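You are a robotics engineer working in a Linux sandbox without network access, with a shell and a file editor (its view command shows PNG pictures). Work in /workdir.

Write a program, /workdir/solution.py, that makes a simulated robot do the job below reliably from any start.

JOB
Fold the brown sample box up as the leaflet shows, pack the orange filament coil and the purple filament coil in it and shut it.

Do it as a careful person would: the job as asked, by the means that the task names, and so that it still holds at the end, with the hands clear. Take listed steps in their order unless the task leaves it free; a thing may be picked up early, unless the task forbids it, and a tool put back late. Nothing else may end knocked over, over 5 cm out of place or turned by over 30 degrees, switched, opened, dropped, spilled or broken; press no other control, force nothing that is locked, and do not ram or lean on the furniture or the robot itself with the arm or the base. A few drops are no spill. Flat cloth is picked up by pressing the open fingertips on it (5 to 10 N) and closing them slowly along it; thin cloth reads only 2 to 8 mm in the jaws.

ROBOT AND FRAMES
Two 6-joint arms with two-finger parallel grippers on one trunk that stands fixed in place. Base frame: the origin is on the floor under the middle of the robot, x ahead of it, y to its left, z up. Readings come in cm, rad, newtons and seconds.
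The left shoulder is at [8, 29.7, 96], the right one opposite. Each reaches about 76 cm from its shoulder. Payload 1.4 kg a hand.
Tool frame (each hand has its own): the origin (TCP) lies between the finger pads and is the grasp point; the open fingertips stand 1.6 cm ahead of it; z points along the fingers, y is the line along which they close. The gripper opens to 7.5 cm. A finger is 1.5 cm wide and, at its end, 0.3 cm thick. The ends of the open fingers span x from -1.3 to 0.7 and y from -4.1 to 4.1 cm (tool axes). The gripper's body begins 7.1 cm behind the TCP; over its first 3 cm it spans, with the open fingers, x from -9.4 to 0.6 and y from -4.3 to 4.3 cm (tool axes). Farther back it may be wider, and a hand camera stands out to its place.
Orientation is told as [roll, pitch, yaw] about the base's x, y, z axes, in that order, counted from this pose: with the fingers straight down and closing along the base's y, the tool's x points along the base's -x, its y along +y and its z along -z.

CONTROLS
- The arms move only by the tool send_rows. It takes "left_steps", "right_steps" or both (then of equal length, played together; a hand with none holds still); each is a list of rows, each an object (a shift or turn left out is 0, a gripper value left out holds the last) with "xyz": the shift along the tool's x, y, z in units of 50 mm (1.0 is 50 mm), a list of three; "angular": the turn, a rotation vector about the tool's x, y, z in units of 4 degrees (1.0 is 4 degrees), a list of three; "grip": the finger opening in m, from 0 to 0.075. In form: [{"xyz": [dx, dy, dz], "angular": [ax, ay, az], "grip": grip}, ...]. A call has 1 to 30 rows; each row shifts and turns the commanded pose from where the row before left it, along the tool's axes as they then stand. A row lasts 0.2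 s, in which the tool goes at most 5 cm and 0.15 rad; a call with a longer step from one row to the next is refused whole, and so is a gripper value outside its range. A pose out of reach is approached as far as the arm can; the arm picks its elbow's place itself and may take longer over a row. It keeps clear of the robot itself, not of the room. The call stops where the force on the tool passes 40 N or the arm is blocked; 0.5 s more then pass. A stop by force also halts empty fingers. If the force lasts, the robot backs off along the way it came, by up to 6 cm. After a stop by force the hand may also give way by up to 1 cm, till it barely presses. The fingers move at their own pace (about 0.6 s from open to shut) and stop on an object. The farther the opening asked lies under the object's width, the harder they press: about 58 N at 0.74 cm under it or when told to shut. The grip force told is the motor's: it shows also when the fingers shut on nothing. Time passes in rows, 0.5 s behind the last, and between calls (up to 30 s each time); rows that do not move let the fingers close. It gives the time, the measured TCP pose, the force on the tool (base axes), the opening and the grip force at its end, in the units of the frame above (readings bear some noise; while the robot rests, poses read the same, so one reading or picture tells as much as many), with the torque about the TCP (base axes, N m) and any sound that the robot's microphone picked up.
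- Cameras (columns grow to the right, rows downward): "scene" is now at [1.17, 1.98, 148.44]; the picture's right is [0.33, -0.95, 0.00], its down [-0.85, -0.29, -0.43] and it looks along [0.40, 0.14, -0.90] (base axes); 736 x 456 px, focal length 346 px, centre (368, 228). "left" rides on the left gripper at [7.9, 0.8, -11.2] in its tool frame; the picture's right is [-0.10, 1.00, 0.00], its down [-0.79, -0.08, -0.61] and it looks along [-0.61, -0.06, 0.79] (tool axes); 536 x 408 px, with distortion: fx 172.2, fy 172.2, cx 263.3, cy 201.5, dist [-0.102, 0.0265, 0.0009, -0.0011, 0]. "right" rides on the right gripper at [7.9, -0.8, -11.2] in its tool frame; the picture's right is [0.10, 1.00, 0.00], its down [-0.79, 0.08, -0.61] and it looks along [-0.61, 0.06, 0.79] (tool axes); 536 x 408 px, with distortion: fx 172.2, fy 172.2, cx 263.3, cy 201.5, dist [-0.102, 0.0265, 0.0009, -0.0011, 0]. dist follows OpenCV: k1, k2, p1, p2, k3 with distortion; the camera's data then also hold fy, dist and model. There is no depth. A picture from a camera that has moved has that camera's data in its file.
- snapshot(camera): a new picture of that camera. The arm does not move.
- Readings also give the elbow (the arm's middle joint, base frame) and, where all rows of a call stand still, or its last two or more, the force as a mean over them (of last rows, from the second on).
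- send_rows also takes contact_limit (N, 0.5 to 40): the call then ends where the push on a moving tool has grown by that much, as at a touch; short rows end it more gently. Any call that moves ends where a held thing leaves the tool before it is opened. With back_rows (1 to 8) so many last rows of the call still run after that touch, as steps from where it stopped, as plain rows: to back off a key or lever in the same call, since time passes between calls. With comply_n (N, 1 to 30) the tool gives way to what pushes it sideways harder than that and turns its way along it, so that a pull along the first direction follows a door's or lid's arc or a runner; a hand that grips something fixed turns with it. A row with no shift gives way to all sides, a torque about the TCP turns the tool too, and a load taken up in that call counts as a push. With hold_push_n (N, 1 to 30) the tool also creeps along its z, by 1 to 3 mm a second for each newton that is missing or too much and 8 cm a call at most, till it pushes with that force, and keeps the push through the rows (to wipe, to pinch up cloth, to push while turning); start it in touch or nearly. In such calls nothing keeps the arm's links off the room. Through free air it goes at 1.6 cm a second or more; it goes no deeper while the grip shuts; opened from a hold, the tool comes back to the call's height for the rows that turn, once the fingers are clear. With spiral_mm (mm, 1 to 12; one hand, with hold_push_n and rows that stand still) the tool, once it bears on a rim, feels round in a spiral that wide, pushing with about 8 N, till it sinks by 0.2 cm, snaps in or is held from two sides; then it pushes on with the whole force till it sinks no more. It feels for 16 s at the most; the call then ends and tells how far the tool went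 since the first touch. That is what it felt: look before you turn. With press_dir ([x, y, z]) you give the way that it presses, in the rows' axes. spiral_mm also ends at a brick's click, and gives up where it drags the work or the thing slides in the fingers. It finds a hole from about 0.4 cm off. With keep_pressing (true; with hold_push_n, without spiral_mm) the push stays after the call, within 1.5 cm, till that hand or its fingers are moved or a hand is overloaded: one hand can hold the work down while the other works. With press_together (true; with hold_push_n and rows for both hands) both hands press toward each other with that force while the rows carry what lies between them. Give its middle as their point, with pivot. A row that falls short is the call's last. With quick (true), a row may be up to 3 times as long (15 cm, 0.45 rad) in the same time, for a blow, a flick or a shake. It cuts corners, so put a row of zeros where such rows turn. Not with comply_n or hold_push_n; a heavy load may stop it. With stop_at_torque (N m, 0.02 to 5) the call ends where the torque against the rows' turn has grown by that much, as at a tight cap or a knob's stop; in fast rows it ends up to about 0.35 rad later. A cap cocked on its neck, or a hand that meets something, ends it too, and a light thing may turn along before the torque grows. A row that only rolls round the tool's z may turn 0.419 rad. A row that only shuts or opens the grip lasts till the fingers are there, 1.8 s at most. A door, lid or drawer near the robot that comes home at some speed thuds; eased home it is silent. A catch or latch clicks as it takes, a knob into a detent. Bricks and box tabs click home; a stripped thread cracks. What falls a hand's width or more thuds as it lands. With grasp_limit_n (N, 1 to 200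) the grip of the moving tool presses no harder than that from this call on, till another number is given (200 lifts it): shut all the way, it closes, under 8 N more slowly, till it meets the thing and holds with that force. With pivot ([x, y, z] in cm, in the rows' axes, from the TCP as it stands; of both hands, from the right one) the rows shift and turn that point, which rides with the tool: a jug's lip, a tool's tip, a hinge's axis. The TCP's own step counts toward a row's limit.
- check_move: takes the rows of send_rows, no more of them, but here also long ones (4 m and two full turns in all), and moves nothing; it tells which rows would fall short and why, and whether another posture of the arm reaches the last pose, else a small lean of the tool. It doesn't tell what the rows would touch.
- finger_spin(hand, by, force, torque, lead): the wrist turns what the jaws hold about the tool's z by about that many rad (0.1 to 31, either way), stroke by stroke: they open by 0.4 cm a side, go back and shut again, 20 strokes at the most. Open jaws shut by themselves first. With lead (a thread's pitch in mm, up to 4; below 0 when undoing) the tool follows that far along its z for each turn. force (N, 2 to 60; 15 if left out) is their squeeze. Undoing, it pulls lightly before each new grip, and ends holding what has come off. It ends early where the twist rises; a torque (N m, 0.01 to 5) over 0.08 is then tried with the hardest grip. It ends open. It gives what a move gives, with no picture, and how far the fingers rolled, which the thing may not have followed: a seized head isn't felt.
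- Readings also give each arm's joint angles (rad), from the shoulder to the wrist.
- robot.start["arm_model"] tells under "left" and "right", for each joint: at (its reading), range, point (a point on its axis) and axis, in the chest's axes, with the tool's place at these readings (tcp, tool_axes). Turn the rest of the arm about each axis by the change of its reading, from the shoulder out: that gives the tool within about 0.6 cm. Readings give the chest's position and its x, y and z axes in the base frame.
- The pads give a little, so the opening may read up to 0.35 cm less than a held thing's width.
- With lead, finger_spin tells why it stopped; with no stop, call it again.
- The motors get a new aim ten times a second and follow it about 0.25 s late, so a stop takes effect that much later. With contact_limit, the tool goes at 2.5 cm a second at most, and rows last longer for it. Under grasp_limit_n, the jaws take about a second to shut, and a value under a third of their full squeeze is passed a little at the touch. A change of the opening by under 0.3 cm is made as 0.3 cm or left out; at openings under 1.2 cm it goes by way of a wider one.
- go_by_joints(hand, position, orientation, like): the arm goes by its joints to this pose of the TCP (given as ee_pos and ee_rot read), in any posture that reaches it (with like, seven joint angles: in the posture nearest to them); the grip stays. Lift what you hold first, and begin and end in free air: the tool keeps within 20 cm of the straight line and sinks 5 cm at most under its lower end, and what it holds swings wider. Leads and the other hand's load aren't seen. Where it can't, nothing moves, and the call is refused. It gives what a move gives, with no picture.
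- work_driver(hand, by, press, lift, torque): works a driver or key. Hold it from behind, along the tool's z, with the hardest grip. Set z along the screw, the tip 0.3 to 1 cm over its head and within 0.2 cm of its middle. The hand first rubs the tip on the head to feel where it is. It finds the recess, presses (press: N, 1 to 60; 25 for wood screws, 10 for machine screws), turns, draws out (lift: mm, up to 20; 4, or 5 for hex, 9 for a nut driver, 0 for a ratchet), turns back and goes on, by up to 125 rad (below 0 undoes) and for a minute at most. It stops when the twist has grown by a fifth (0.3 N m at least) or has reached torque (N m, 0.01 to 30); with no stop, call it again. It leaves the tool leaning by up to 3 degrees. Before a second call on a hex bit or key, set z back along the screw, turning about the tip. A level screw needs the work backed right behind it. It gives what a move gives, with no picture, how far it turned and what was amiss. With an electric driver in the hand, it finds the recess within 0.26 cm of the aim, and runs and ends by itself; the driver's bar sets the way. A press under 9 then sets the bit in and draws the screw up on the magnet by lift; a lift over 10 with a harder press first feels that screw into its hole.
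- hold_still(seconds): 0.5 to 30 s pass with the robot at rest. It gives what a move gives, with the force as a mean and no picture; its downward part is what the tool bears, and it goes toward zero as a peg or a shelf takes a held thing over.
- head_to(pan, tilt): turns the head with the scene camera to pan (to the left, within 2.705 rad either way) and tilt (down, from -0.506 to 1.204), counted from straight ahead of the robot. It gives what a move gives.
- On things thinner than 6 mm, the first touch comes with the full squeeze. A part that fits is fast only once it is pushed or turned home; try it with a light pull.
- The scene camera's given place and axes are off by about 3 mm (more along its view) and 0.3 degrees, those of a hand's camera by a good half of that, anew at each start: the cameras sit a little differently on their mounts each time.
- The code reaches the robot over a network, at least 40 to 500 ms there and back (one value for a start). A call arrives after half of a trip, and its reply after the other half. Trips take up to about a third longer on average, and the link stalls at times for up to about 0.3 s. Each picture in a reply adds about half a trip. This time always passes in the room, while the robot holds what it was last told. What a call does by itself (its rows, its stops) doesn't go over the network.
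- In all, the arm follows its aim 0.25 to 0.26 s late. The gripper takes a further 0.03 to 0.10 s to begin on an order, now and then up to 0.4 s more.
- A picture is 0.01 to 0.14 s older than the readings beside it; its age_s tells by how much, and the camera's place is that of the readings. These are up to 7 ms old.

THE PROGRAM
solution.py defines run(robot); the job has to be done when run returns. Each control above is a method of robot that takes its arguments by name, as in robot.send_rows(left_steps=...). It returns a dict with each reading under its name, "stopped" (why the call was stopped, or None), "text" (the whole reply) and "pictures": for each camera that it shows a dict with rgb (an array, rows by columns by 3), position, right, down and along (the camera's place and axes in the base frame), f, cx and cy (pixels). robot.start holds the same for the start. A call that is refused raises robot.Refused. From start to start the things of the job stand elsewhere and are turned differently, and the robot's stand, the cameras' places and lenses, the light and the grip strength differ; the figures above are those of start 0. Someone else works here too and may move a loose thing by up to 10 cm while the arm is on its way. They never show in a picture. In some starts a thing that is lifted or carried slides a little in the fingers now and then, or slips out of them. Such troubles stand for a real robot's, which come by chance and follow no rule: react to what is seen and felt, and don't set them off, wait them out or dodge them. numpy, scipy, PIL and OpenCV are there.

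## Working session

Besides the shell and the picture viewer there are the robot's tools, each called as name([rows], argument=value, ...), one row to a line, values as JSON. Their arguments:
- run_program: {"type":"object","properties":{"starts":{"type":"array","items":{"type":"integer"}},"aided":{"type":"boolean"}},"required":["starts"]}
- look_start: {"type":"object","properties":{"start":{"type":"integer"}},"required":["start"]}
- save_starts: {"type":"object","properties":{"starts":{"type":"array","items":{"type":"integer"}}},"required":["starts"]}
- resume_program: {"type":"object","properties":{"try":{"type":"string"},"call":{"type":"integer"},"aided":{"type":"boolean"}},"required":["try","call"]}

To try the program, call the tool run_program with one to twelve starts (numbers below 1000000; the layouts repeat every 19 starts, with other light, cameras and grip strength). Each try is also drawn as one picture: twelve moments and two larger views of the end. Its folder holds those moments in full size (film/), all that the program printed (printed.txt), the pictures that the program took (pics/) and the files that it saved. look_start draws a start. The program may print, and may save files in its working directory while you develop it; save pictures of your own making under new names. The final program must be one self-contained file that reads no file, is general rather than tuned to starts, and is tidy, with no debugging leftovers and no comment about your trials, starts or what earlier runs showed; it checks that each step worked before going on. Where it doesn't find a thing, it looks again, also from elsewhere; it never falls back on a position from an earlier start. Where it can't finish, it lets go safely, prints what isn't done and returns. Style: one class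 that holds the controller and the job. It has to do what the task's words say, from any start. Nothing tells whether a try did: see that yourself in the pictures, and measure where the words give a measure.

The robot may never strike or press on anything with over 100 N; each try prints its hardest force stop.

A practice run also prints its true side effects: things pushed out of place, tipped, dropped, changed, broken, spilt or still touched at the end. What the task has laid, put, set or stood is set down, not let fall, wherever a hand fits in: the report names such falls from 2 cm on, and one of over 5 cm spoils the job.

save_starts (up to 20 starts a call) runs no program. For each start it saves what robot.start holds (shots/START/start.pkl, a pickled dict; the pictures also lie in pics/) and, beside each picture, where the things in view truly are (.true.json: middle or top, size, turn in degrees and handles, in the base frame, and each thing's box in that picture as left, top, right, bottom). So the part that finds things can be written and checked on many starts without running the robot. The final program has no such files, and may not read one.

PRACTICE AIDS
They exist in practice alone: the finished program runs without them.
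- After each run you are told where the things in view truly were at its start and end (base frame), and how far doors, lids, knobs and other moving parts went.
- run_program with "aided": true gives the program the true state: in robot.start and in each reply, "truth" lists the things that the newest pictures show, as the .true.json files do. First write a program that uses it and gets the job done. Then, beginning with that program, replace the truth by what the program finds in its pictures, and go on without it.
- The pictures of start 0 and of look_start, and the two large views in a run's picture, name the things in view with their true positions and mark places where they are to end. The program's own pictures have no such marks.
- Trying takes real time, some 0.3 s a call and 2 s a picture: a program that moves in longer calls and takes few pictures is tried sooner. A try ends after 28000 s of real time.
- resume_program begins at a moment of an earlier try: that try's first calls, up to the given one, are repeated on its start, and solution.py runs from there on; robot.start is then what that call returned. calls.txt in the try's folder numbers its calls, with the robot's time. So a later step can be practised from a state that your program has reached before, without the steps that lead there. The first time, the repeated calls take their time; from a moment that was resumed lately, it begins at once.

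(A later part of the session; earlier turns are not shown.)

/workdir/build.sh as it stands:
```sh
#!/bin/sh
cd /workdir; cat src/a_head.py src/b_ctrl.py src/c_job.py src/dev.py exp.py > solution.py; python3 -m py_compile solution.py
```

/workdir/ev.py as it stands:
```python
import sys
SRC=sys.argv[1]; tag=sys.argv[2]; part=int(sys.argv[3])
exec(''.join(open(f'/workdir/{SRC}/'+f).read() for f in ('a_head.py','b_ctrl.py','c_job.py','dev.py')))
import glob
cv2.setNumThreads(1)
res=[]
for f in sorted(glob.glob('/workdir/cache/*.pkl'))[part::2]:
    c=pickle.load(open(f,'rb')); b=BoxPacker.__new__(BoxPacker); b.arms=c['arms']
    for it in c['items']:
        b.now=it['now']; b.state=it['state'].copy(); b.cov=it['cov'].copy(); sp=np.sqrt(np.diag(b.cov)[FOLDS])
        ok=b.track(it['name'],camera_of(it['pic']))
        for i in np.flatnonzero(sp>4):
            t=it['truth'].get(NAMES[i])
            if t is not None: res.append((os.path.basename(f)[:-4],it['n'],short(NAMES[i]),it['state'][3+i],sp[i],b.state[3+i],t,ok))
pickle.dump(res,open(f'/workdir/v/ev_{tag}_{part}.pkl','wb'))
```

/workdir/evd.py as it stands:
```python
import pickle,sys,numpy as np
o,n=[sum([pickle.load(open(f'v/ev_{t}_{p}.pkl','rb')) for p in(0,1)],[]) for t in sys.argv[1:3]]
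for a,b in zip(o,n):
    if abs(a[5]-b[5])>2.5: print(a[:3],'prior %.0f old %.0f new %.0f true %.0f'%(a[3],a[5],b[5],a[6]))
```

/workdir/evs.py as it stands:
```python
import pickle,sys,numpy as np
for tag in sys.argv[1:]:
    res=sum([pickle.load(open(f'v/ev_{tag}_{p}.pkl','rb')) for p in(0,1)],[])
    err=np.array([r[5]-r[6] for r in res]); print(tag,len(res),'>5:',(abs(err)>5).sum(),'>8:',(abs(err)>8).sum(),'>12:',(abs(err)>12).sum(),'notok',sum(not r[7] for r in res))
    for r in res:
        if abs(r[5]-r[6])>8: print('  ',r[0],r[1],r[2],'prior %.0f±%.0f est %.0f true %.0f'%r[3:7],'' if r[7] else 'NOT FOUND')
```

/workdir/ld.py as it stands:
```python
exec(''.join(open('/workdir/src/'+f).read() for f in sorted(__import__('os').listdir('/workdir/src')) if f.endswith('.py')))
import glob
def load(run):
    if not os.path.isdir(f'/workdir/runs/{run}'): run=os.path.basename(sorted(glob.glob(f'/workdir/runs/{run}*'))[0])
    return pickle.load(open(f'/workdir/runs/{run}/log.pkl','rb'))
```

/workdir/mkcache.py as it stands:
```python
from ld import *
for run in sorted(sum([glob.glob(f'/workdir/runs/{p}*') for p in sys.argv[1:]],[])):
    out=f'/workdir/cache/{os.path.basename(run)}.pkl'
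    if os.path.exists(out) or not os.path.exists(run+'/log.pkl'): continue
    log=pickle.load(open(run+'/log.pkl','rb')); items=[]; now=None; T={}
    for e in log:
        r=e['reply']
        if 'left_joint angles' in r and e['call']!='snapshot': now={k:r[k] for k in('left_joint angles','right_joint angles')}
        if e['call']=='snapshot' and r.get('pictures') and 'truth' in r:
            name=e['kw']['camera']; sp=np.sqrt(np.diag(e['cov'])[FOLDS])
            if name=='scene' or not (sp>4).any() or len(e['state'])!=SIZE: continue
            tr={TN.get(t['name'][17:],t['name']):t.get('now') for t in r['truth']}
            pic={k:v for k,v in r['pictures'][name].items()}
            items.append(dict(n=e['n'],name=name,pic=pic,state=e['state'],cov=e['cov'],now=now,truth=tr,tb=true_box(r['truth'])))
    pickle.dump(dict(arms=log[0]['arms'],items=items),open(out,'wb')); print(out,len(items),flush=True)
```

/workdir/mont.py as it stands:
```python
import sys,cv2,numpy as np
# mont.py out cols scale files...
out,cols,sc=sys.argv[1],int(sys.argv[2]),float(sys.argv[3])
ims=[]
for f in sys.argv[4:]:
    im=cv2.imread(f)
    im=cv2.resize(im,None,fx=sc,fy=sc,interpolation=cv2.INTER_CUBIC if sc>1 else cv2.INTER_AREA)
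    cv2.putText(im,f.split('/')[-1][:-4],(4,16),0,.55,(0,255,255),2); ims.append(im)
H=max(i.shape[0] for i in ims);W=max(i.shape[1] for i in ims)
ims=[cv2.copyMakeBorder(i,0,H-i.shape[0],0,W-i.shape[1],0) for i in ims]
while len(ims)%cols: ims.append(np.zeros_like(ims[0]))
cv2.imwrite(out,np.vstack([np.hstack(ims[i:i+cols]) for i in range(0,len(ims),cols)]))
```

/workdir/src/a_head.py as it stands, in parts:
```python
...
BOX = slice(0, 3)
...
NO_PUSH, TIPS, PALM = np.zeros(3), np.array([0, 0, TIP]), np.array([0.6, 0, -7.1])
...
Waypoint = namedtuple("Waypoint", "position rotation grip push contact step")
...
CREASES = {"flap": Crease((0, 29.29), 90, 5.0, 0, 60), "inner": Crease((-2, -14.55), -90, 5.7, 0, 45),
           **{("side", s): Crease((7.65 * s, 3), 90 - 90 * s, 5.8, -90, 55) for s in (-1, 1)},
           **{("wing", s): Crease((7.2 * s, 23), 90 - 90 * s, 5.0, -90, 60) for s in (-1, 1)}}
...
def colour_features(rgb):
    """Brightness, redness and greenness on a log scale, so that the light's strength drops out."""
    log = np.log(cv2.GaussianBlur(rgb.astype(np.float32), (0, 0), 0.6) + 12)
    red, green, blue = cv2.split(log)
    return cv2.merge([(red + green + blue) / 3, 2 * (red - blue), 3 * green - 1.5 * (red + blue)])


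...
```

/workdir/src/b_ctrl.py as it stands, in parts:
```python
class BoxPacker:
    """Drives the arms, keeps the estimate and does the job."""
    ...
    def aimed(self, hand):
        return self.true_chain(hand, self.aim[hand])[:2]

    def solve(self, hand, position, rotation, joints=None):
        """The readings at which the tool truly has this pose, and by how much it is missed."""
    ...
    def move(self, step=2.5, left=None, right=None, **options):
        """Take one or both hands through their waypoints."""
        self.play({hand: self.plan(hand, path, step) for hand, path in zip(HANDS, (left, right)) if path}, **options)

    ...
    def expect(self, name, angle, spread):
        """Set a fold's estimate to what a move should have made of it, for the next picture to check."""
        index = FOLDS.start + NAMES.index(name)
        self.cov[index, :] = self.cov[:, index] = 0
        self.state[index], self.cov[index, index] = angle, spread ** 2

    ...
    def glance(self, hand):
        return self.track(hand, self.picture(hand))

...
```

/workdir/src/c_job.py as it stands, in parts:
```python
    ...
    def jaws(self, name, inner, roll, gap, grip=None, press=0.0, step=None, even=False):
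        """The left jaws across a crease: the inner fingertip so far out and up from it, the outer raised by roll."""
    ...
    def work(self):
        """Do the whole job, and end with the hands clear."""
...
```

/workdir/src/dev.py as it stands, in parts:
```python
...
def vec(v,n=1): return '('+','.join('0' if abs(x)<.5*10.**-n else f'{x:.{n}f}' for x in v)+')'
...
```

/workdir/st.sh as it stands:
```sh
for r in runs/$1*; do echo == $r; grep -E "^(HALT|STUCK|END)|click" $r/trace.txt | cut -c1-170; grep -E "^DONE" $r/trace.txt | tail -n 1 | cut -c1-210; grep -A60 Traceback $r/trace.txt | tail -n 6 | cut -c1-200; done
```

```bash
cd /workdir && P=runs/075_start1042/pics; python3 mont.py v/m.jpg 3 1 $P/133_left.png $P/155_left.png $P/158_right.png $P/167_left.png $P/170_right.png $P/192_left.png; P=runs/075_start830/pics; ls $P | grep png | tail -n 16 | tr '\n' ' '; python3 mont.py v/m2.jpg 3 1 $(ls $P/*left.png | tail -n 14 | head -n 6)
```

```text
377_left.png 381_left.png 385_left.png 392_left.png 396_left.png 401_left.png 403_left.png 407_left.png 412_left.png 414_left.png 417_left.png 422_left.png 424_left.png 427_left.png 433_left.png 435_left.png 
```

View /workdir/v/m.jpg

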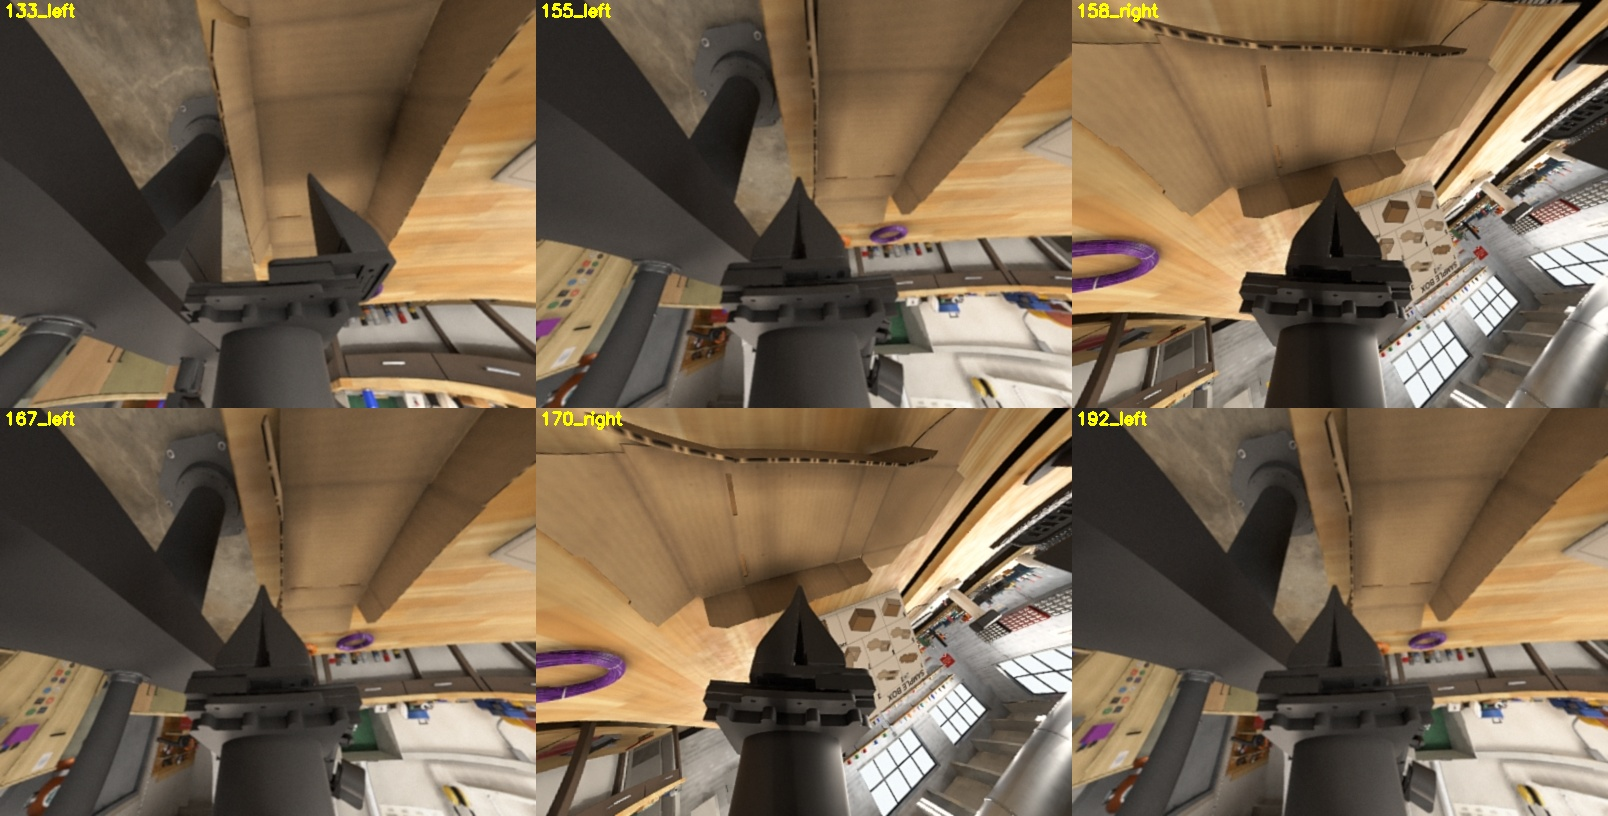

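View /workdir/v/m2.jpg

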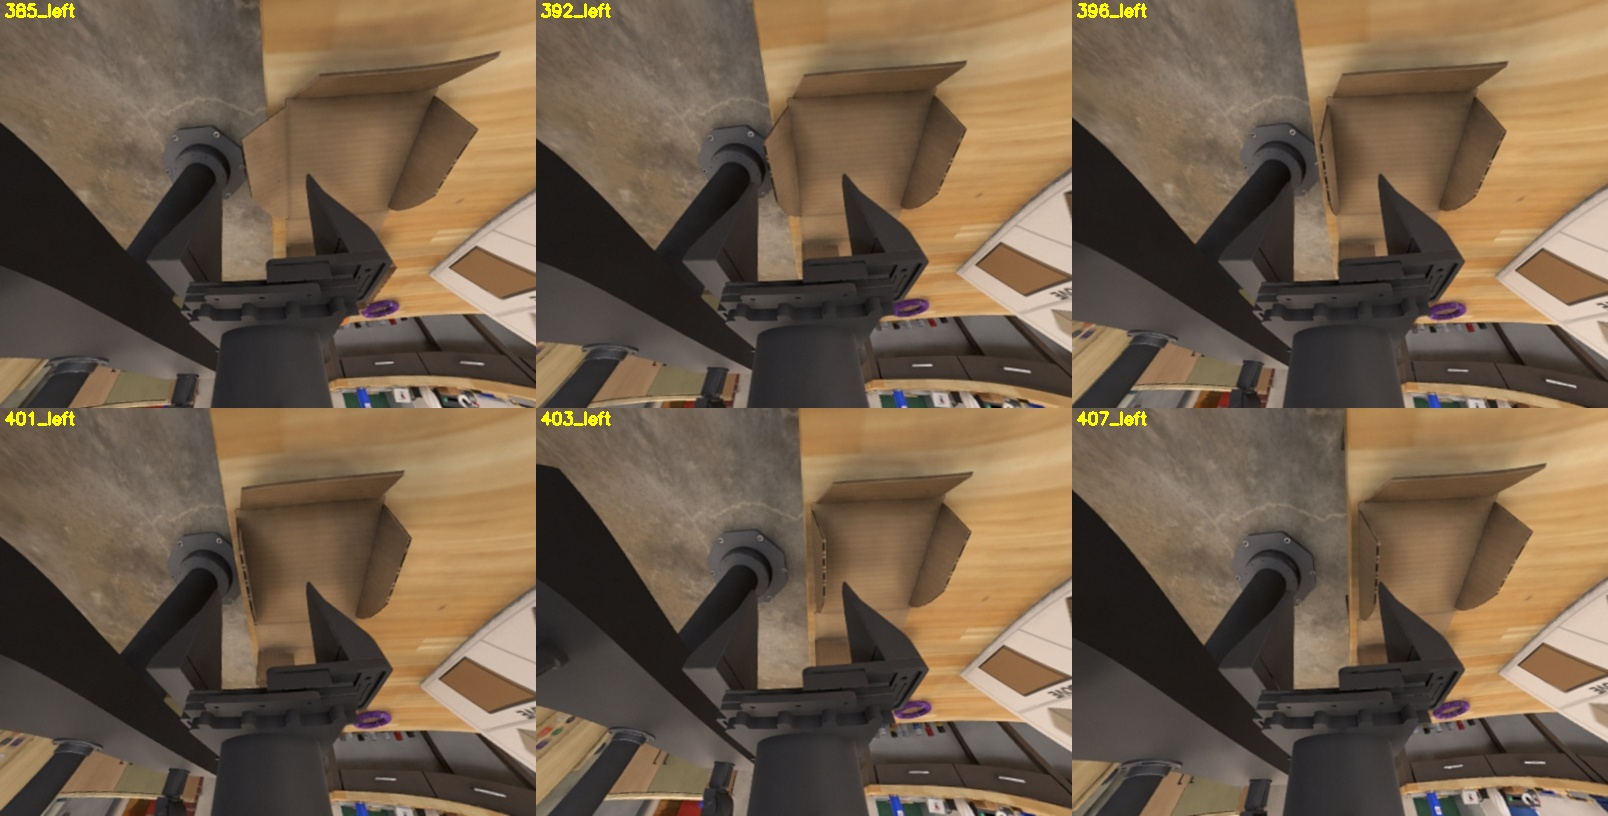

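```bash
cd /workdir && cat > exp.py <<'E'
def experiment(d):
    f=d.review
    def review(name,angle,spread,*a):
        f(name,angle,spread,*a)
        if spread==5 and name in CREASES and name[0] in('side','wing'):
            p,R=d.aimed('left'); keep=d.state.copy(),d.cov.copy(); g=d.grip['left']
            d.move(left=[d.jaws(name,(-10,9),0,7.5)]); d.expect(name,angle,spread); d.glance('left'); d.state,d.cov=keep
            d.move(left=[Waypoint(p,R,g,NO_PUSH,TIPS,None)])
    d.review=review
    d.work()
E
sh build.sh
```

```text
(no output)
```

run_program(starts=[830,1042], aided=true)

```text
start 830: the program ran to its end; ended at 907 s after 453 calls; force stops 0; side effects: none; picture: runs/076_start830/film.png
truly, at the start (base frame, cm): brown sample box middle [51.3, 15.1, 74.1], turned 33.0 degrees; orange filament coil middle [48.6, -16.8, 74.8], turned -157.0 degrees; brown sample box inside top [51.2, 15.3, 74.3], turned 33.0 degrees; purple filament coil middle [65.6, -14.6, 74.8], turned -63.0 degrees; brown sample box lid flap middle [34.1, 41.7, 74.1], turned to 0.0 degrees (shut 90.0, open 0.0); brown sample box left lid wing middle [31.5, 28.4, 74.1], turned to 0.0 degrees (shut 90.0, open 0.0); brown sample box lid middle [39.6, 33.3, 74.1], turned to -0.0 degrees (shut 90.0, open 0.0); brown sample box right lid wing middle [47.3, 38.7, 74.1], turned to 0.0 degrees (shut 90.0, open 0.0); third computer middle [31.5, 81.0, 82.6], turned 150.0 degrees; brown sample box back wall middle [45.3, 24.4, 74.1], turned to -0.0 degrees (shut 90.0, open 0.0); brown sample box left back ear middle [36.6, 18.4, 74.1], turned to 0.0 degrees (shut 90.0, open 0.0); brown sample box right back ear middle [54.3, 29.9, 74.1], turned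 to 0.0 degrees (shut 90.0, open 0.0)
truly, at the end (base frame, cm): brown sample box middle [41.6, 6.3, 74.1], turned 1.0 degrees; orange filament coil middle [41.3, 6.5, 75.1], turned -173.0 degrees; brown sample box inside top [41.6, 6.5, 74.3], turned 1.0 degrees; purple filament coil middle [41.5, 6.8, 76.8], turned -72.0 degrees; brown sample box left back ear middle [36.7, 13.6, 77.1], turned to 98.3 degrees (shut 90.0, open 0.0); third computer middle [31.5, 81.0, 82.6], turned 150.0 degrees; brown sample box back wall middle [41.4, 14.5, 77.1], turned to 88.9 degrees (shut 90.0, open 0.0); brown sample box right back ear middle [46.2, 13.8, 77.0], turned to 98.3 degrees (shut 90.0, open 0.0); brown sample box wall top middle [41.7, -1.6, 80.0], turned to 86.9 degrees (shut 90.0, open 0.0); brown sample box left lid wing middle [34.8, 6.5, 77.4], turned to 101.6 degrees (shut 90.0, open 0.0); brown sample box left side middle [33.9, 6.1, 77.1], turned to 89.9 degrees (shut 90.0, open 0.0); brown sample box front wall middle [41.7, -1.9, 77.1], turned to 89.5 degrees (shut 90.0, open 0.0); brown sample box lid middle [41.6, 6.9, 79.6], turned to 93.5 degrees (shut 90.0, open 0.0); brown sample box inner wall middle [41.7, -1.2, 77.1], turned to 92.4 degrees (shut 90.0, open 0.0)
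truly, parts that move: brown sample box lid flap turns from 90 (shut) to 0 (open) degrees: 0 at the start, 0 to 126.8 on the way, 86.5 at the end; brown sample box left lid wing turns from 90 (shut) to 0 (open) degrees: 0 at the start, 0 to 172 on the way, 101.6 at the end; brown sample box lid turns from 90 (shut) to 0 (open) degrees: -0 at the start, -1 to 93.5 on the way, 93.5 at the end; brown sample box right lid wing turns from 90 (shut) to 0 (open) degrees: 0 at the start, 0 to 154.3 on the way, 88.3 at the end; brown sample box back wall turns from 90 (shut) to 0 (open) degrees: -0 at the start, -1.4 to 90.7 on the way, 88.9 at the end; brown sample box left back ear turns from 90 (shut) to 0 (open) degrees: 0 at the start, -10.7 to 172 on the way, 98.3 at the end; brown sample box right back ear turns from 90 (shut) to 0 (open) degrees: 0 at the start, -10.9 to 172 on the way, 98.3 at the end; brown sample box left side turns from 90 (shut) to 0 (open) degrees: -0 at the start, -0.1 to 140 on the way, 89.9 at the end

start 1042: the program ran to its end; ended at 856 s after 400 calls; force stops 1, the hardest at 40 N; side effects: none; picture: runs/076_start1042/film.png
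truly, at the start (base frame, cm): brown sample box middle [38.9, 18.0, 74.1], turned 15.0 degrees; orange filament coil middle [33.9, -20.4, 74.8], turned -92.0 degrees; brown sample box inside top [38.9, 18.2, 74.3], turned 15.0 degrees; purple filament coil middle [50.0, -16.6, 74.8], turned 62.0 degrees; brown sample box left side middle [28.7, 15.3, 74.1], turned to -0.0 degrees (shut 90.0, open 0.0); brown sample box left back ear middle [26.0, 25.7, 74.1], turned to 0.0 degrees (shut 90.0, open 0.0); brown sample box back wall middle [36.1, 28.7, 74.1], turned to -0.0 degrees (shut 90.0, open 0.0); brown sample box left front ear middle [31.5, 4.9, 74.1], turned to -0.0 degrees (shut 90.0, open 0.0); brown sample box front wall middle [41.7, 7.3, 74.1], turned to -0.0 degrees (shut 90.0, open 0.0); brown sample box left lid wing middle [24.2, 36.9, 74.1], turned to 0.0 degrees (shut 90.0, open 0.0); brown sample box wall top middle [42.6, 4.2, 74.1], turned to -0.0 degrees (shut 90.0, open 0.0); brown sample box lid middle [33.4, 38.9, 74.1], turned to -0.0 degrees (shut 90.0, open 0.0); brown sample box right side middle [49.1, 20.7, 74.1], turned to -0.0 degrees (shut 90.0, open 0.0); brown sample box right back ear middle [46.4, 31.1, 74.1], turned to 0.0 degrees (shut 90.0, open 0.0); brown sample box inner wall middle [43.4, 1.1, 74.1], turned to -0.0 degrees (shut 90.0, open 0.0); brown sample box right front ear middle [51.9, 10.3, 74.1], turned to -0.0 degrees (shut 90.0, open 0.0)
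truly, at the end (base frame, cm): brown sample box middle [38.3, 5.6, 74.1], turned 1.0 degrees; orange filament coil middle [38.4, 5.8, 75.1], turned -110.0 degrees; brown sample box inside top [38.3, 5.8, 74.3], turned 1.0 degrees; brown sample box left back ear middle [33.4, 12.9, 77.0], turned to 99.1 degrees (shut 90.0, open 0.0); brown sample box back wall middle [38.1, 13.8, 77.1], turned to 88.9 degrees (shut 90.0, open 0.0); brown sample box right back ear middle [42.9, 13.1, 77.0], turned to 99.6 degrees (shut 90.0, open 0.0); brown sample box wall top middle [38.5, -2.2, 80.0], turned to 87.7 degrees (shut 90.0, open 0.0); brown sample box front wall middle [38.5, -2.6, 77.1], turned to 89.5 degrees (shut 90.0, open 0.0); brown sample box inner wall middle [38.5, -1.8, 77.1], turned to 91.6 degrees (shut 90.0, open 0.0); brown sample box left lid wing middle [31.1, 5.8, 77.4], turned to 90.0 degrees (shut 90.0, open 0.0); brown sample box lid middle [38.3, 6.2, 79.6], turned to 93.4 degrees (shut 90.0, open 0.0); brown sample box lid flap middle [38.5, -1.4, 76.9], turned to 86.6 degrees (shut 90.0, open 0.0); brown sample box left side middle [30.7, 5.4, 77.1], turned to 90.4 degrees (shut 90.0, open 0.0)
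truly, parts that move: brown sample box left side turns from 90 (shut) to 0 (open) degrees: -0 at the start, -0 to 142.4 on the way, 90.4 at the end; brown sample box left back ear turns from 90 (shut) to 0 (open) degrees: 0 at the start, -16.5 to 172 on the way, 99.1 at the end; brown sample box back wall turns from 90 (shut) to 0 (open) degrees: -0 at the start, -1.3 to 90.7 on the way, 88.9 at the end; brown sample box left front ear turns from 90 (shut) to 0 (open) degrees: -0 at the start, -16.5 to 150.6 on the way, 89.6 at the end; brown sample box front wall turns from 90 (shut) to 0 (open) degrees: -0 at the start, -2.8 to 90.5 on the way, 89.5 at the end; brown sample box left lid wing turns from 90 (shut) to 0 (open) degrees: 0 at the start, 0 to 160.3 on the way, 90 at the end; brown sample box wall top turns from 90 (shut) to 0 (open) degrees: -0 at the start, -0.6 to 92 on the way, 87.7 at the end; brown sample box lid turns from 90 (shut) to 0 (open) degrees: -0 at the start, -9.1 to 93.4 on the way, 93.4 at the end
```

```bash
cd /workdir; sh st.sh 076; for r in runs/076*; do echo $r; python3 - $r <<'E'
import sys,re
for l in open(sys.argv[1]+'/trace.txt'):
    m=re.match(r'#(\d+) see (\w+) share (\S+) .*?est(.*)TRUE(.*)',l)
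    if m:
        e=dict(re.findall(r'(\w+)=(-?\d+)',m[4])); t=dict(re.findall(r'(\w+)=(-?\d+)',m[5]))
        bad=[(k,e[k],t[k]) for k in('Sn','Sf','Wn','Wf') if k in e and k in t and abs(int(e[k])-int(t[k]))>4]
        if bad: print(m[1],m[2],m[3],bad)
E
done
```

```text
== runs/076_start1042
   TEXT heard: click, click
END 400 856.0
DONE 397 t=849 shut | front=90 top=88 inner=92 back=89 lid=93 flap=87 Sn=90 Wn=90 EnF=90? EnB=99 Sf=91 Wf=92 EfF=90? EfB=100 | box(38.3,5.6,1.4)
== runs/076_start830
   TEXT heard: click, click
END 453 906.6
DONE 450 t=900 shut | front=90 top=87 inner=92 back=89 lid=94 flap=86 Sn=90 Wn=102 EnF=90? EnB=98 Sf=90 Wf=88 EfF=90? EfB=98 | box(41.6,6.3,1.1)
runs/076_start1042
116 left 0.60 [('Sn', '29', '35')]
199 right 0.72 [('Sf', '82', '77')]
203 left 0.64 [('Sf', '81', '76')]
296 left 0.64 [('Wn', '16', '21')]
runs/076_start830
216 right 0.67 [('Sf', '81', '76')]
220 left 0.65 [('Sn', '79', '74'), ('Sf', '80', '75')]
326 left 0.74 [('Wn', '11', '17')]
330 left 0.67 [('Wn', '25', '30')]
345 left 0.73 [('Wn', '84', '98')]
347 left 0.71 [('Wn', '74', '98')]
349 left 0.70 [('Wn', '92', '98')]
353 left 0.69 [('Wn', '74', '98')]
358 left 0.70 [('Wn', '84', '98')]
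363 left 0.71 [('Wn', '92', '102')]
365 left 0.67 [('Wn', '81', '102')]
367 left 0.69 [('Wn', '97', '102')]
371 left 0.73 [('Wn', '81', '102')]
376 left 0.74 [('Wn', '81', '102')]
379 right 0.77 [('Wn', '81', '102')]
383 left 0.71 [('Wn', '80', '102')]
388 left 0.72 [('Wn', '81', '102')]
393 right 0.73 [('Wn', '81', '102')]
404 right 0.68 [('Wn', '81', '102')]
408 right 0.76 [('Wn', '81', '102')]
418 right 0.71 [('Wn', '81', '102')]
422 right 0.70 [('Wn', '81', '102')]
424 right 0.68 [('Wn', '81', '102')]
434 right 0.68 [('Wn', '81', '102')]
442 right 0.67 [('Wn', '81', '102')]
```

```bash
cd /workdir && python3 mkcache.py 076; R=runs/076_start830; python3 mont.py v/m.jpg 2 1 $R/fit_345_left.jpg $R/fit_347_left.jpg $R/fit_349_left.jpg $R/fit_365_left.jpg; python3 - <<'E'
from ld import *
for f,pts in(('075_start830/pics/407_left.png',{'floor':(250,60),'floor2':(265,160),'wood':(400,30),'woodstrip':(283,150),'card':(360,140),'wing':(298,150),'farwing':(425,150)}),('075_start1042/pics/192_left.png',{'floor':(215,10),'floor2':(225,130),'woodstrip':(255,100),'card':(320,100),'wood':(470,150),'farside':(420,90)})):
    im=cv2.imread('runs/'+f)[...,::-1]; F=colour_features(im)
    print(f,{k:vec(F[y-2:y+3,x-2:x+3].mean((0,1)),2) for k,(x,y) in pts.items()})
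E
```

```text
/workdir/cache/076_start1042.pkl 48
/workdir/cache/076_start830.pkl 52
075_start830/pics/407_left.png {'floor': '(4.58,0.43,0.02)', 'floor2': '(4.55,0.48,0.04)', 'wood': '(4.87,1.22,0.20)', 'woodstrip': '(4.36,1.12,0.19)', 'card': '(4.86,1.04,0.11)', 'wing': '(4.42,1.01,0.08)', 'farwing': '(4.59,1.03,0.07)'}
075_start1042/pics/192_left.png {'floor': '(4.45,0.71,0.10)', 'floor2': '(4.73,0.53,0.07)', 'woodstrip': '(4.68,1.15,0.14)', 'card': '(4.71,1.11,0.14)', 'wood': '(5.11,1.12,0.22)', 'farside': '(4.24,1.18,0.13)'}
```

View /workdir/v/m.jpg

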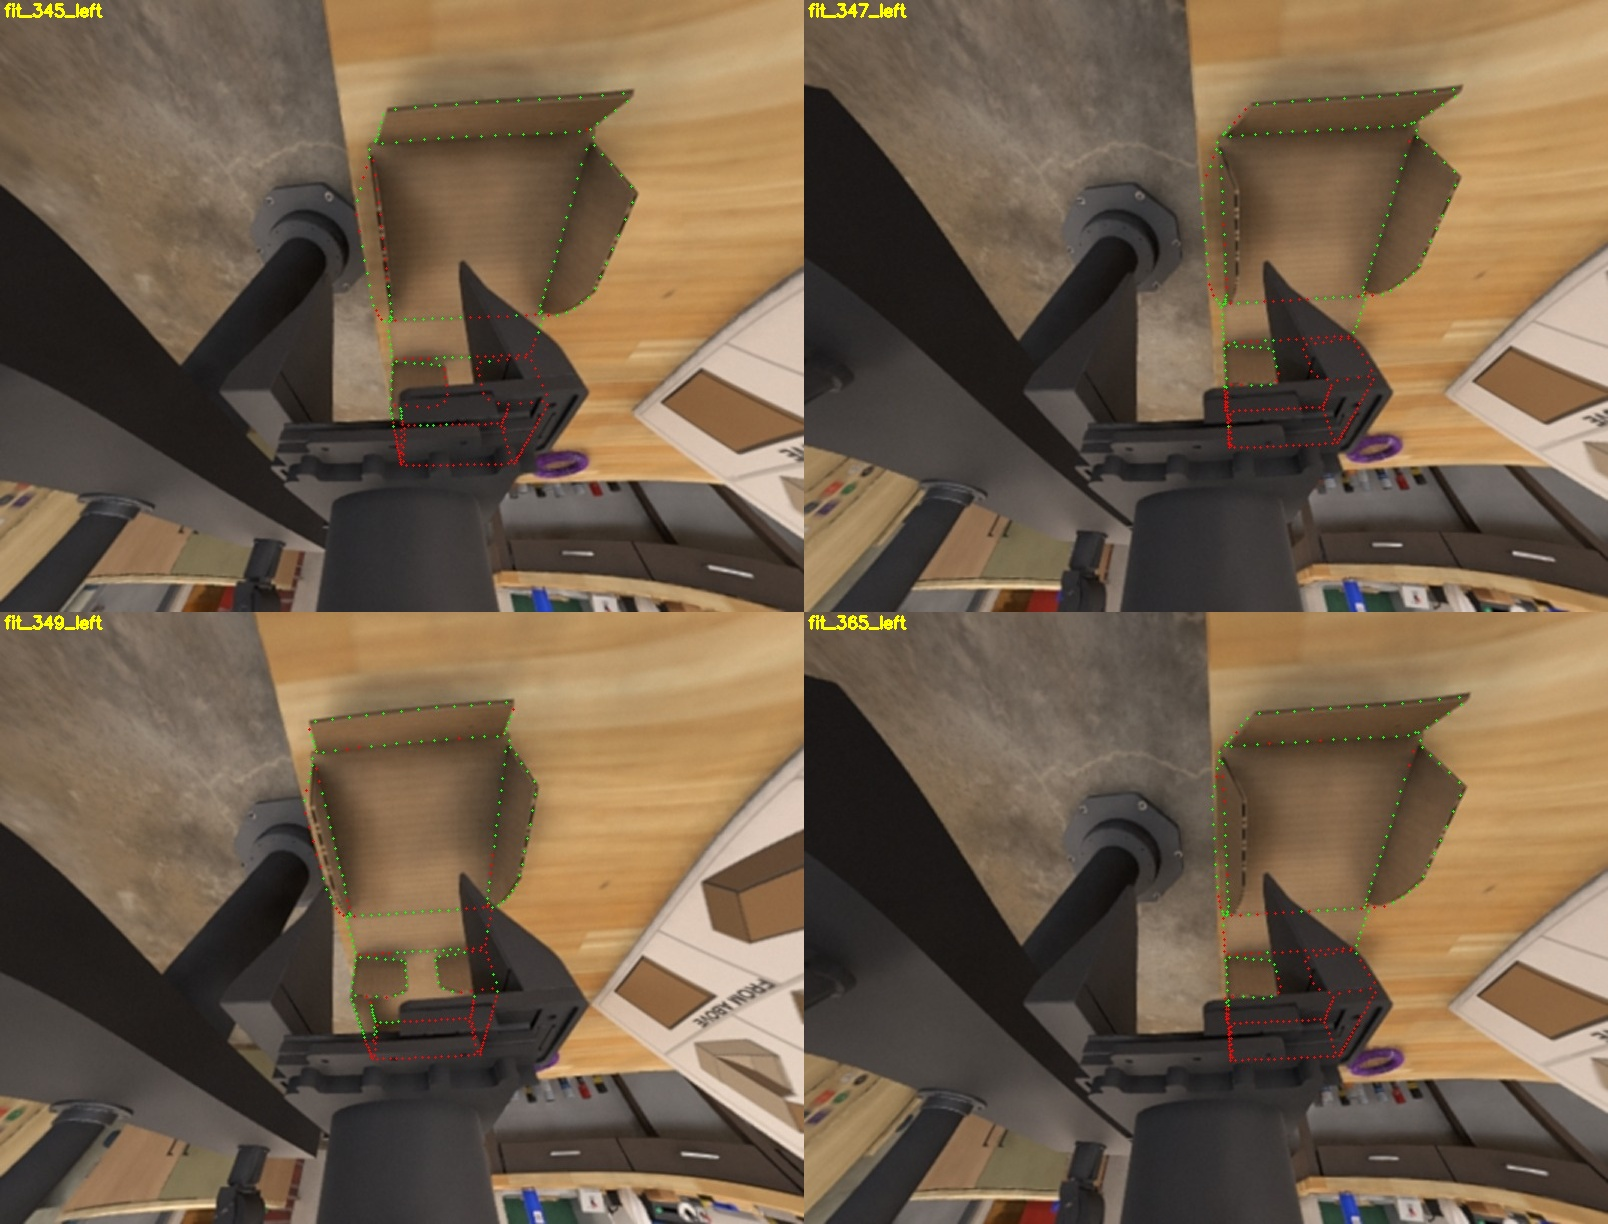

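```bash
cd /workdir && sed -i "s#glob.glob('/workdir/cache/\*.pkl')#glob.glob('/workdir/cache/'+(sys.argv[4] if len(sys.argv)>4 else '')+'*.pkl')#" ev.py && (python3 ev.py src_071 o76 0 076 & python3 ev.py src_071 o76 1 076; wait; python3 ev.py src h76 0 076 & python3 ev.py src h76 1 076; wait); python3 evd.py o76 h76; python3 evs.py o76 h76 | cut -c1-80; cat > t10.py <<'E'
from ld import *
log=load('076_start830'); b=BoxPacker.__new__(BoxPacker); b.arms=log[0]['arms']
e=[e for e in log if e['n']==347][0]; b.state=e['state'].copy(); b.aim=e['aim']
for x in(35,38,44):
  for name,y in((('side',-1),17),(('wing',-1),10)):
    b.state[BOX]=x,y,0
    print(x,name,[(o,round(b.solve('left',*b.jaws(name,(o,9),0,7.5)[:2])[1],2),vec(b.solve('left',*b.jaws(name,(o,9),0,7.5)[:2])[0],2)) for o in(-3,2,4)])
print(b.arms['left'].limits)
E
python3 t10.py
```

```text
('076_start1042', 163, 'EnB') prior 83 old 86 new 83 true 82
('076_start830', 345, 'Wn') prior 96 old 98 new 84 true 98
('076_start830', 358, 'Wn') prior 90 old 97 new 84 true 98
o76 104 >5: 11 >8: 4 >12: 2 notok 0
   076_start830 347 Wn prior 84±5 est 74 true 98 
   076_start830 363 Wn prior 96±10 est 92 true 102 
   076_start830 365 Wn prior 92±5 est 81 true 102 
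   076_start830 450 flap prior 95±6 est 95 true 86 
h76 104 >5: 13 >8: 6 >12: 4 notok 0
   076_start830 345 Wn prior 96±10 est 84 true 98 
   076_start830 347 Wn prior 84±5 est 74 true 98 
   076_start830 358 Wn prior 90±10 est 84 true 98 
   076_start830 363 Wn prior 96±10 est 92 true 102 
   076_start830 365 Wn prior 92±5 est 81 true 102 
   076_start830 450 flap prior 95±6 est 95 true 86 
35 ('side', -1) [(-3, np.float64(0.01), '(0.62,0.06,2.32,0.73,1.56,-0.96)'), (2, np.float64(0.0), '(0.76,-0.08,2.47,0.74,1.56,-0.82)'), (4, np.float64(0.0), '(0.83,-0.14,2.52,0.75,1.56,-0.75)')]
35 ('wing', -1) [(-3, np.float64(0.0), '(0.06,-0.09,2.48,0.74,1.56,-1.52)'), (2, np.float64(0.01), '(0.08,-0.32,2.64,0.80,1.56,-1.49)'), (4, np.float64(0.0), '(0.10,-0.42,2.70,0.84,1.56,-1.48)')]
38 ('side', -1) [(-3, np.float64(0.0), '(0.56,0.15,2.22,0.75,1.56,-1.02)'), (2, np.float64(0.0), '(0.67,0,2.38,0.73,1.56,-0.91)'), (4, np.float64(0.0), '(0.73,-0.05,2.44,0.73,1.56,-0.85)')]
38 ('wing', -1) [(-3, np.float64(0.0), '(0.06,0.02,2.37,0.73,1.56,-1.52)'), (2, np.float64(0.0), '(0.07,-0.18,2.55,0.75,1.56,-1.51)'), (4, np.float64(0.0), '(0.08,-0.27,2.61,0.78,1.56,-1.50)')]
44 ('side', -1) [(-3, np.float64(0.0), '(0.46,0.33,1.99,0.80,1.56,-1.12)'), (2, np.float64(0.0), '(0.54,0.18,2.19,0.75,1.56,-1.04)'), (4, np.float64(0.0), '(0.58,0.12,2.26,0.74,1.56,-1.00)')]
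44 ('wing', -1) [(-3, np.float64(0.01), '(0.04,0.23,2.12,0.76,1.56,-1.54)'), (2, np.float64(0.0), '(0.05,0.06,2.33,0.73,1.56,-1.53)'), (4, np.float64(0.01), '(0.06,-0.02,2.40,0.73,1.56,-1.52)')]
[[-2.58  3.02]
 [-1.54  2.06]
 [ 0.03  3.05]
 [-1.54  1.54]
 [ 0.03  3.11]
 [-2.06  2.06]]
```

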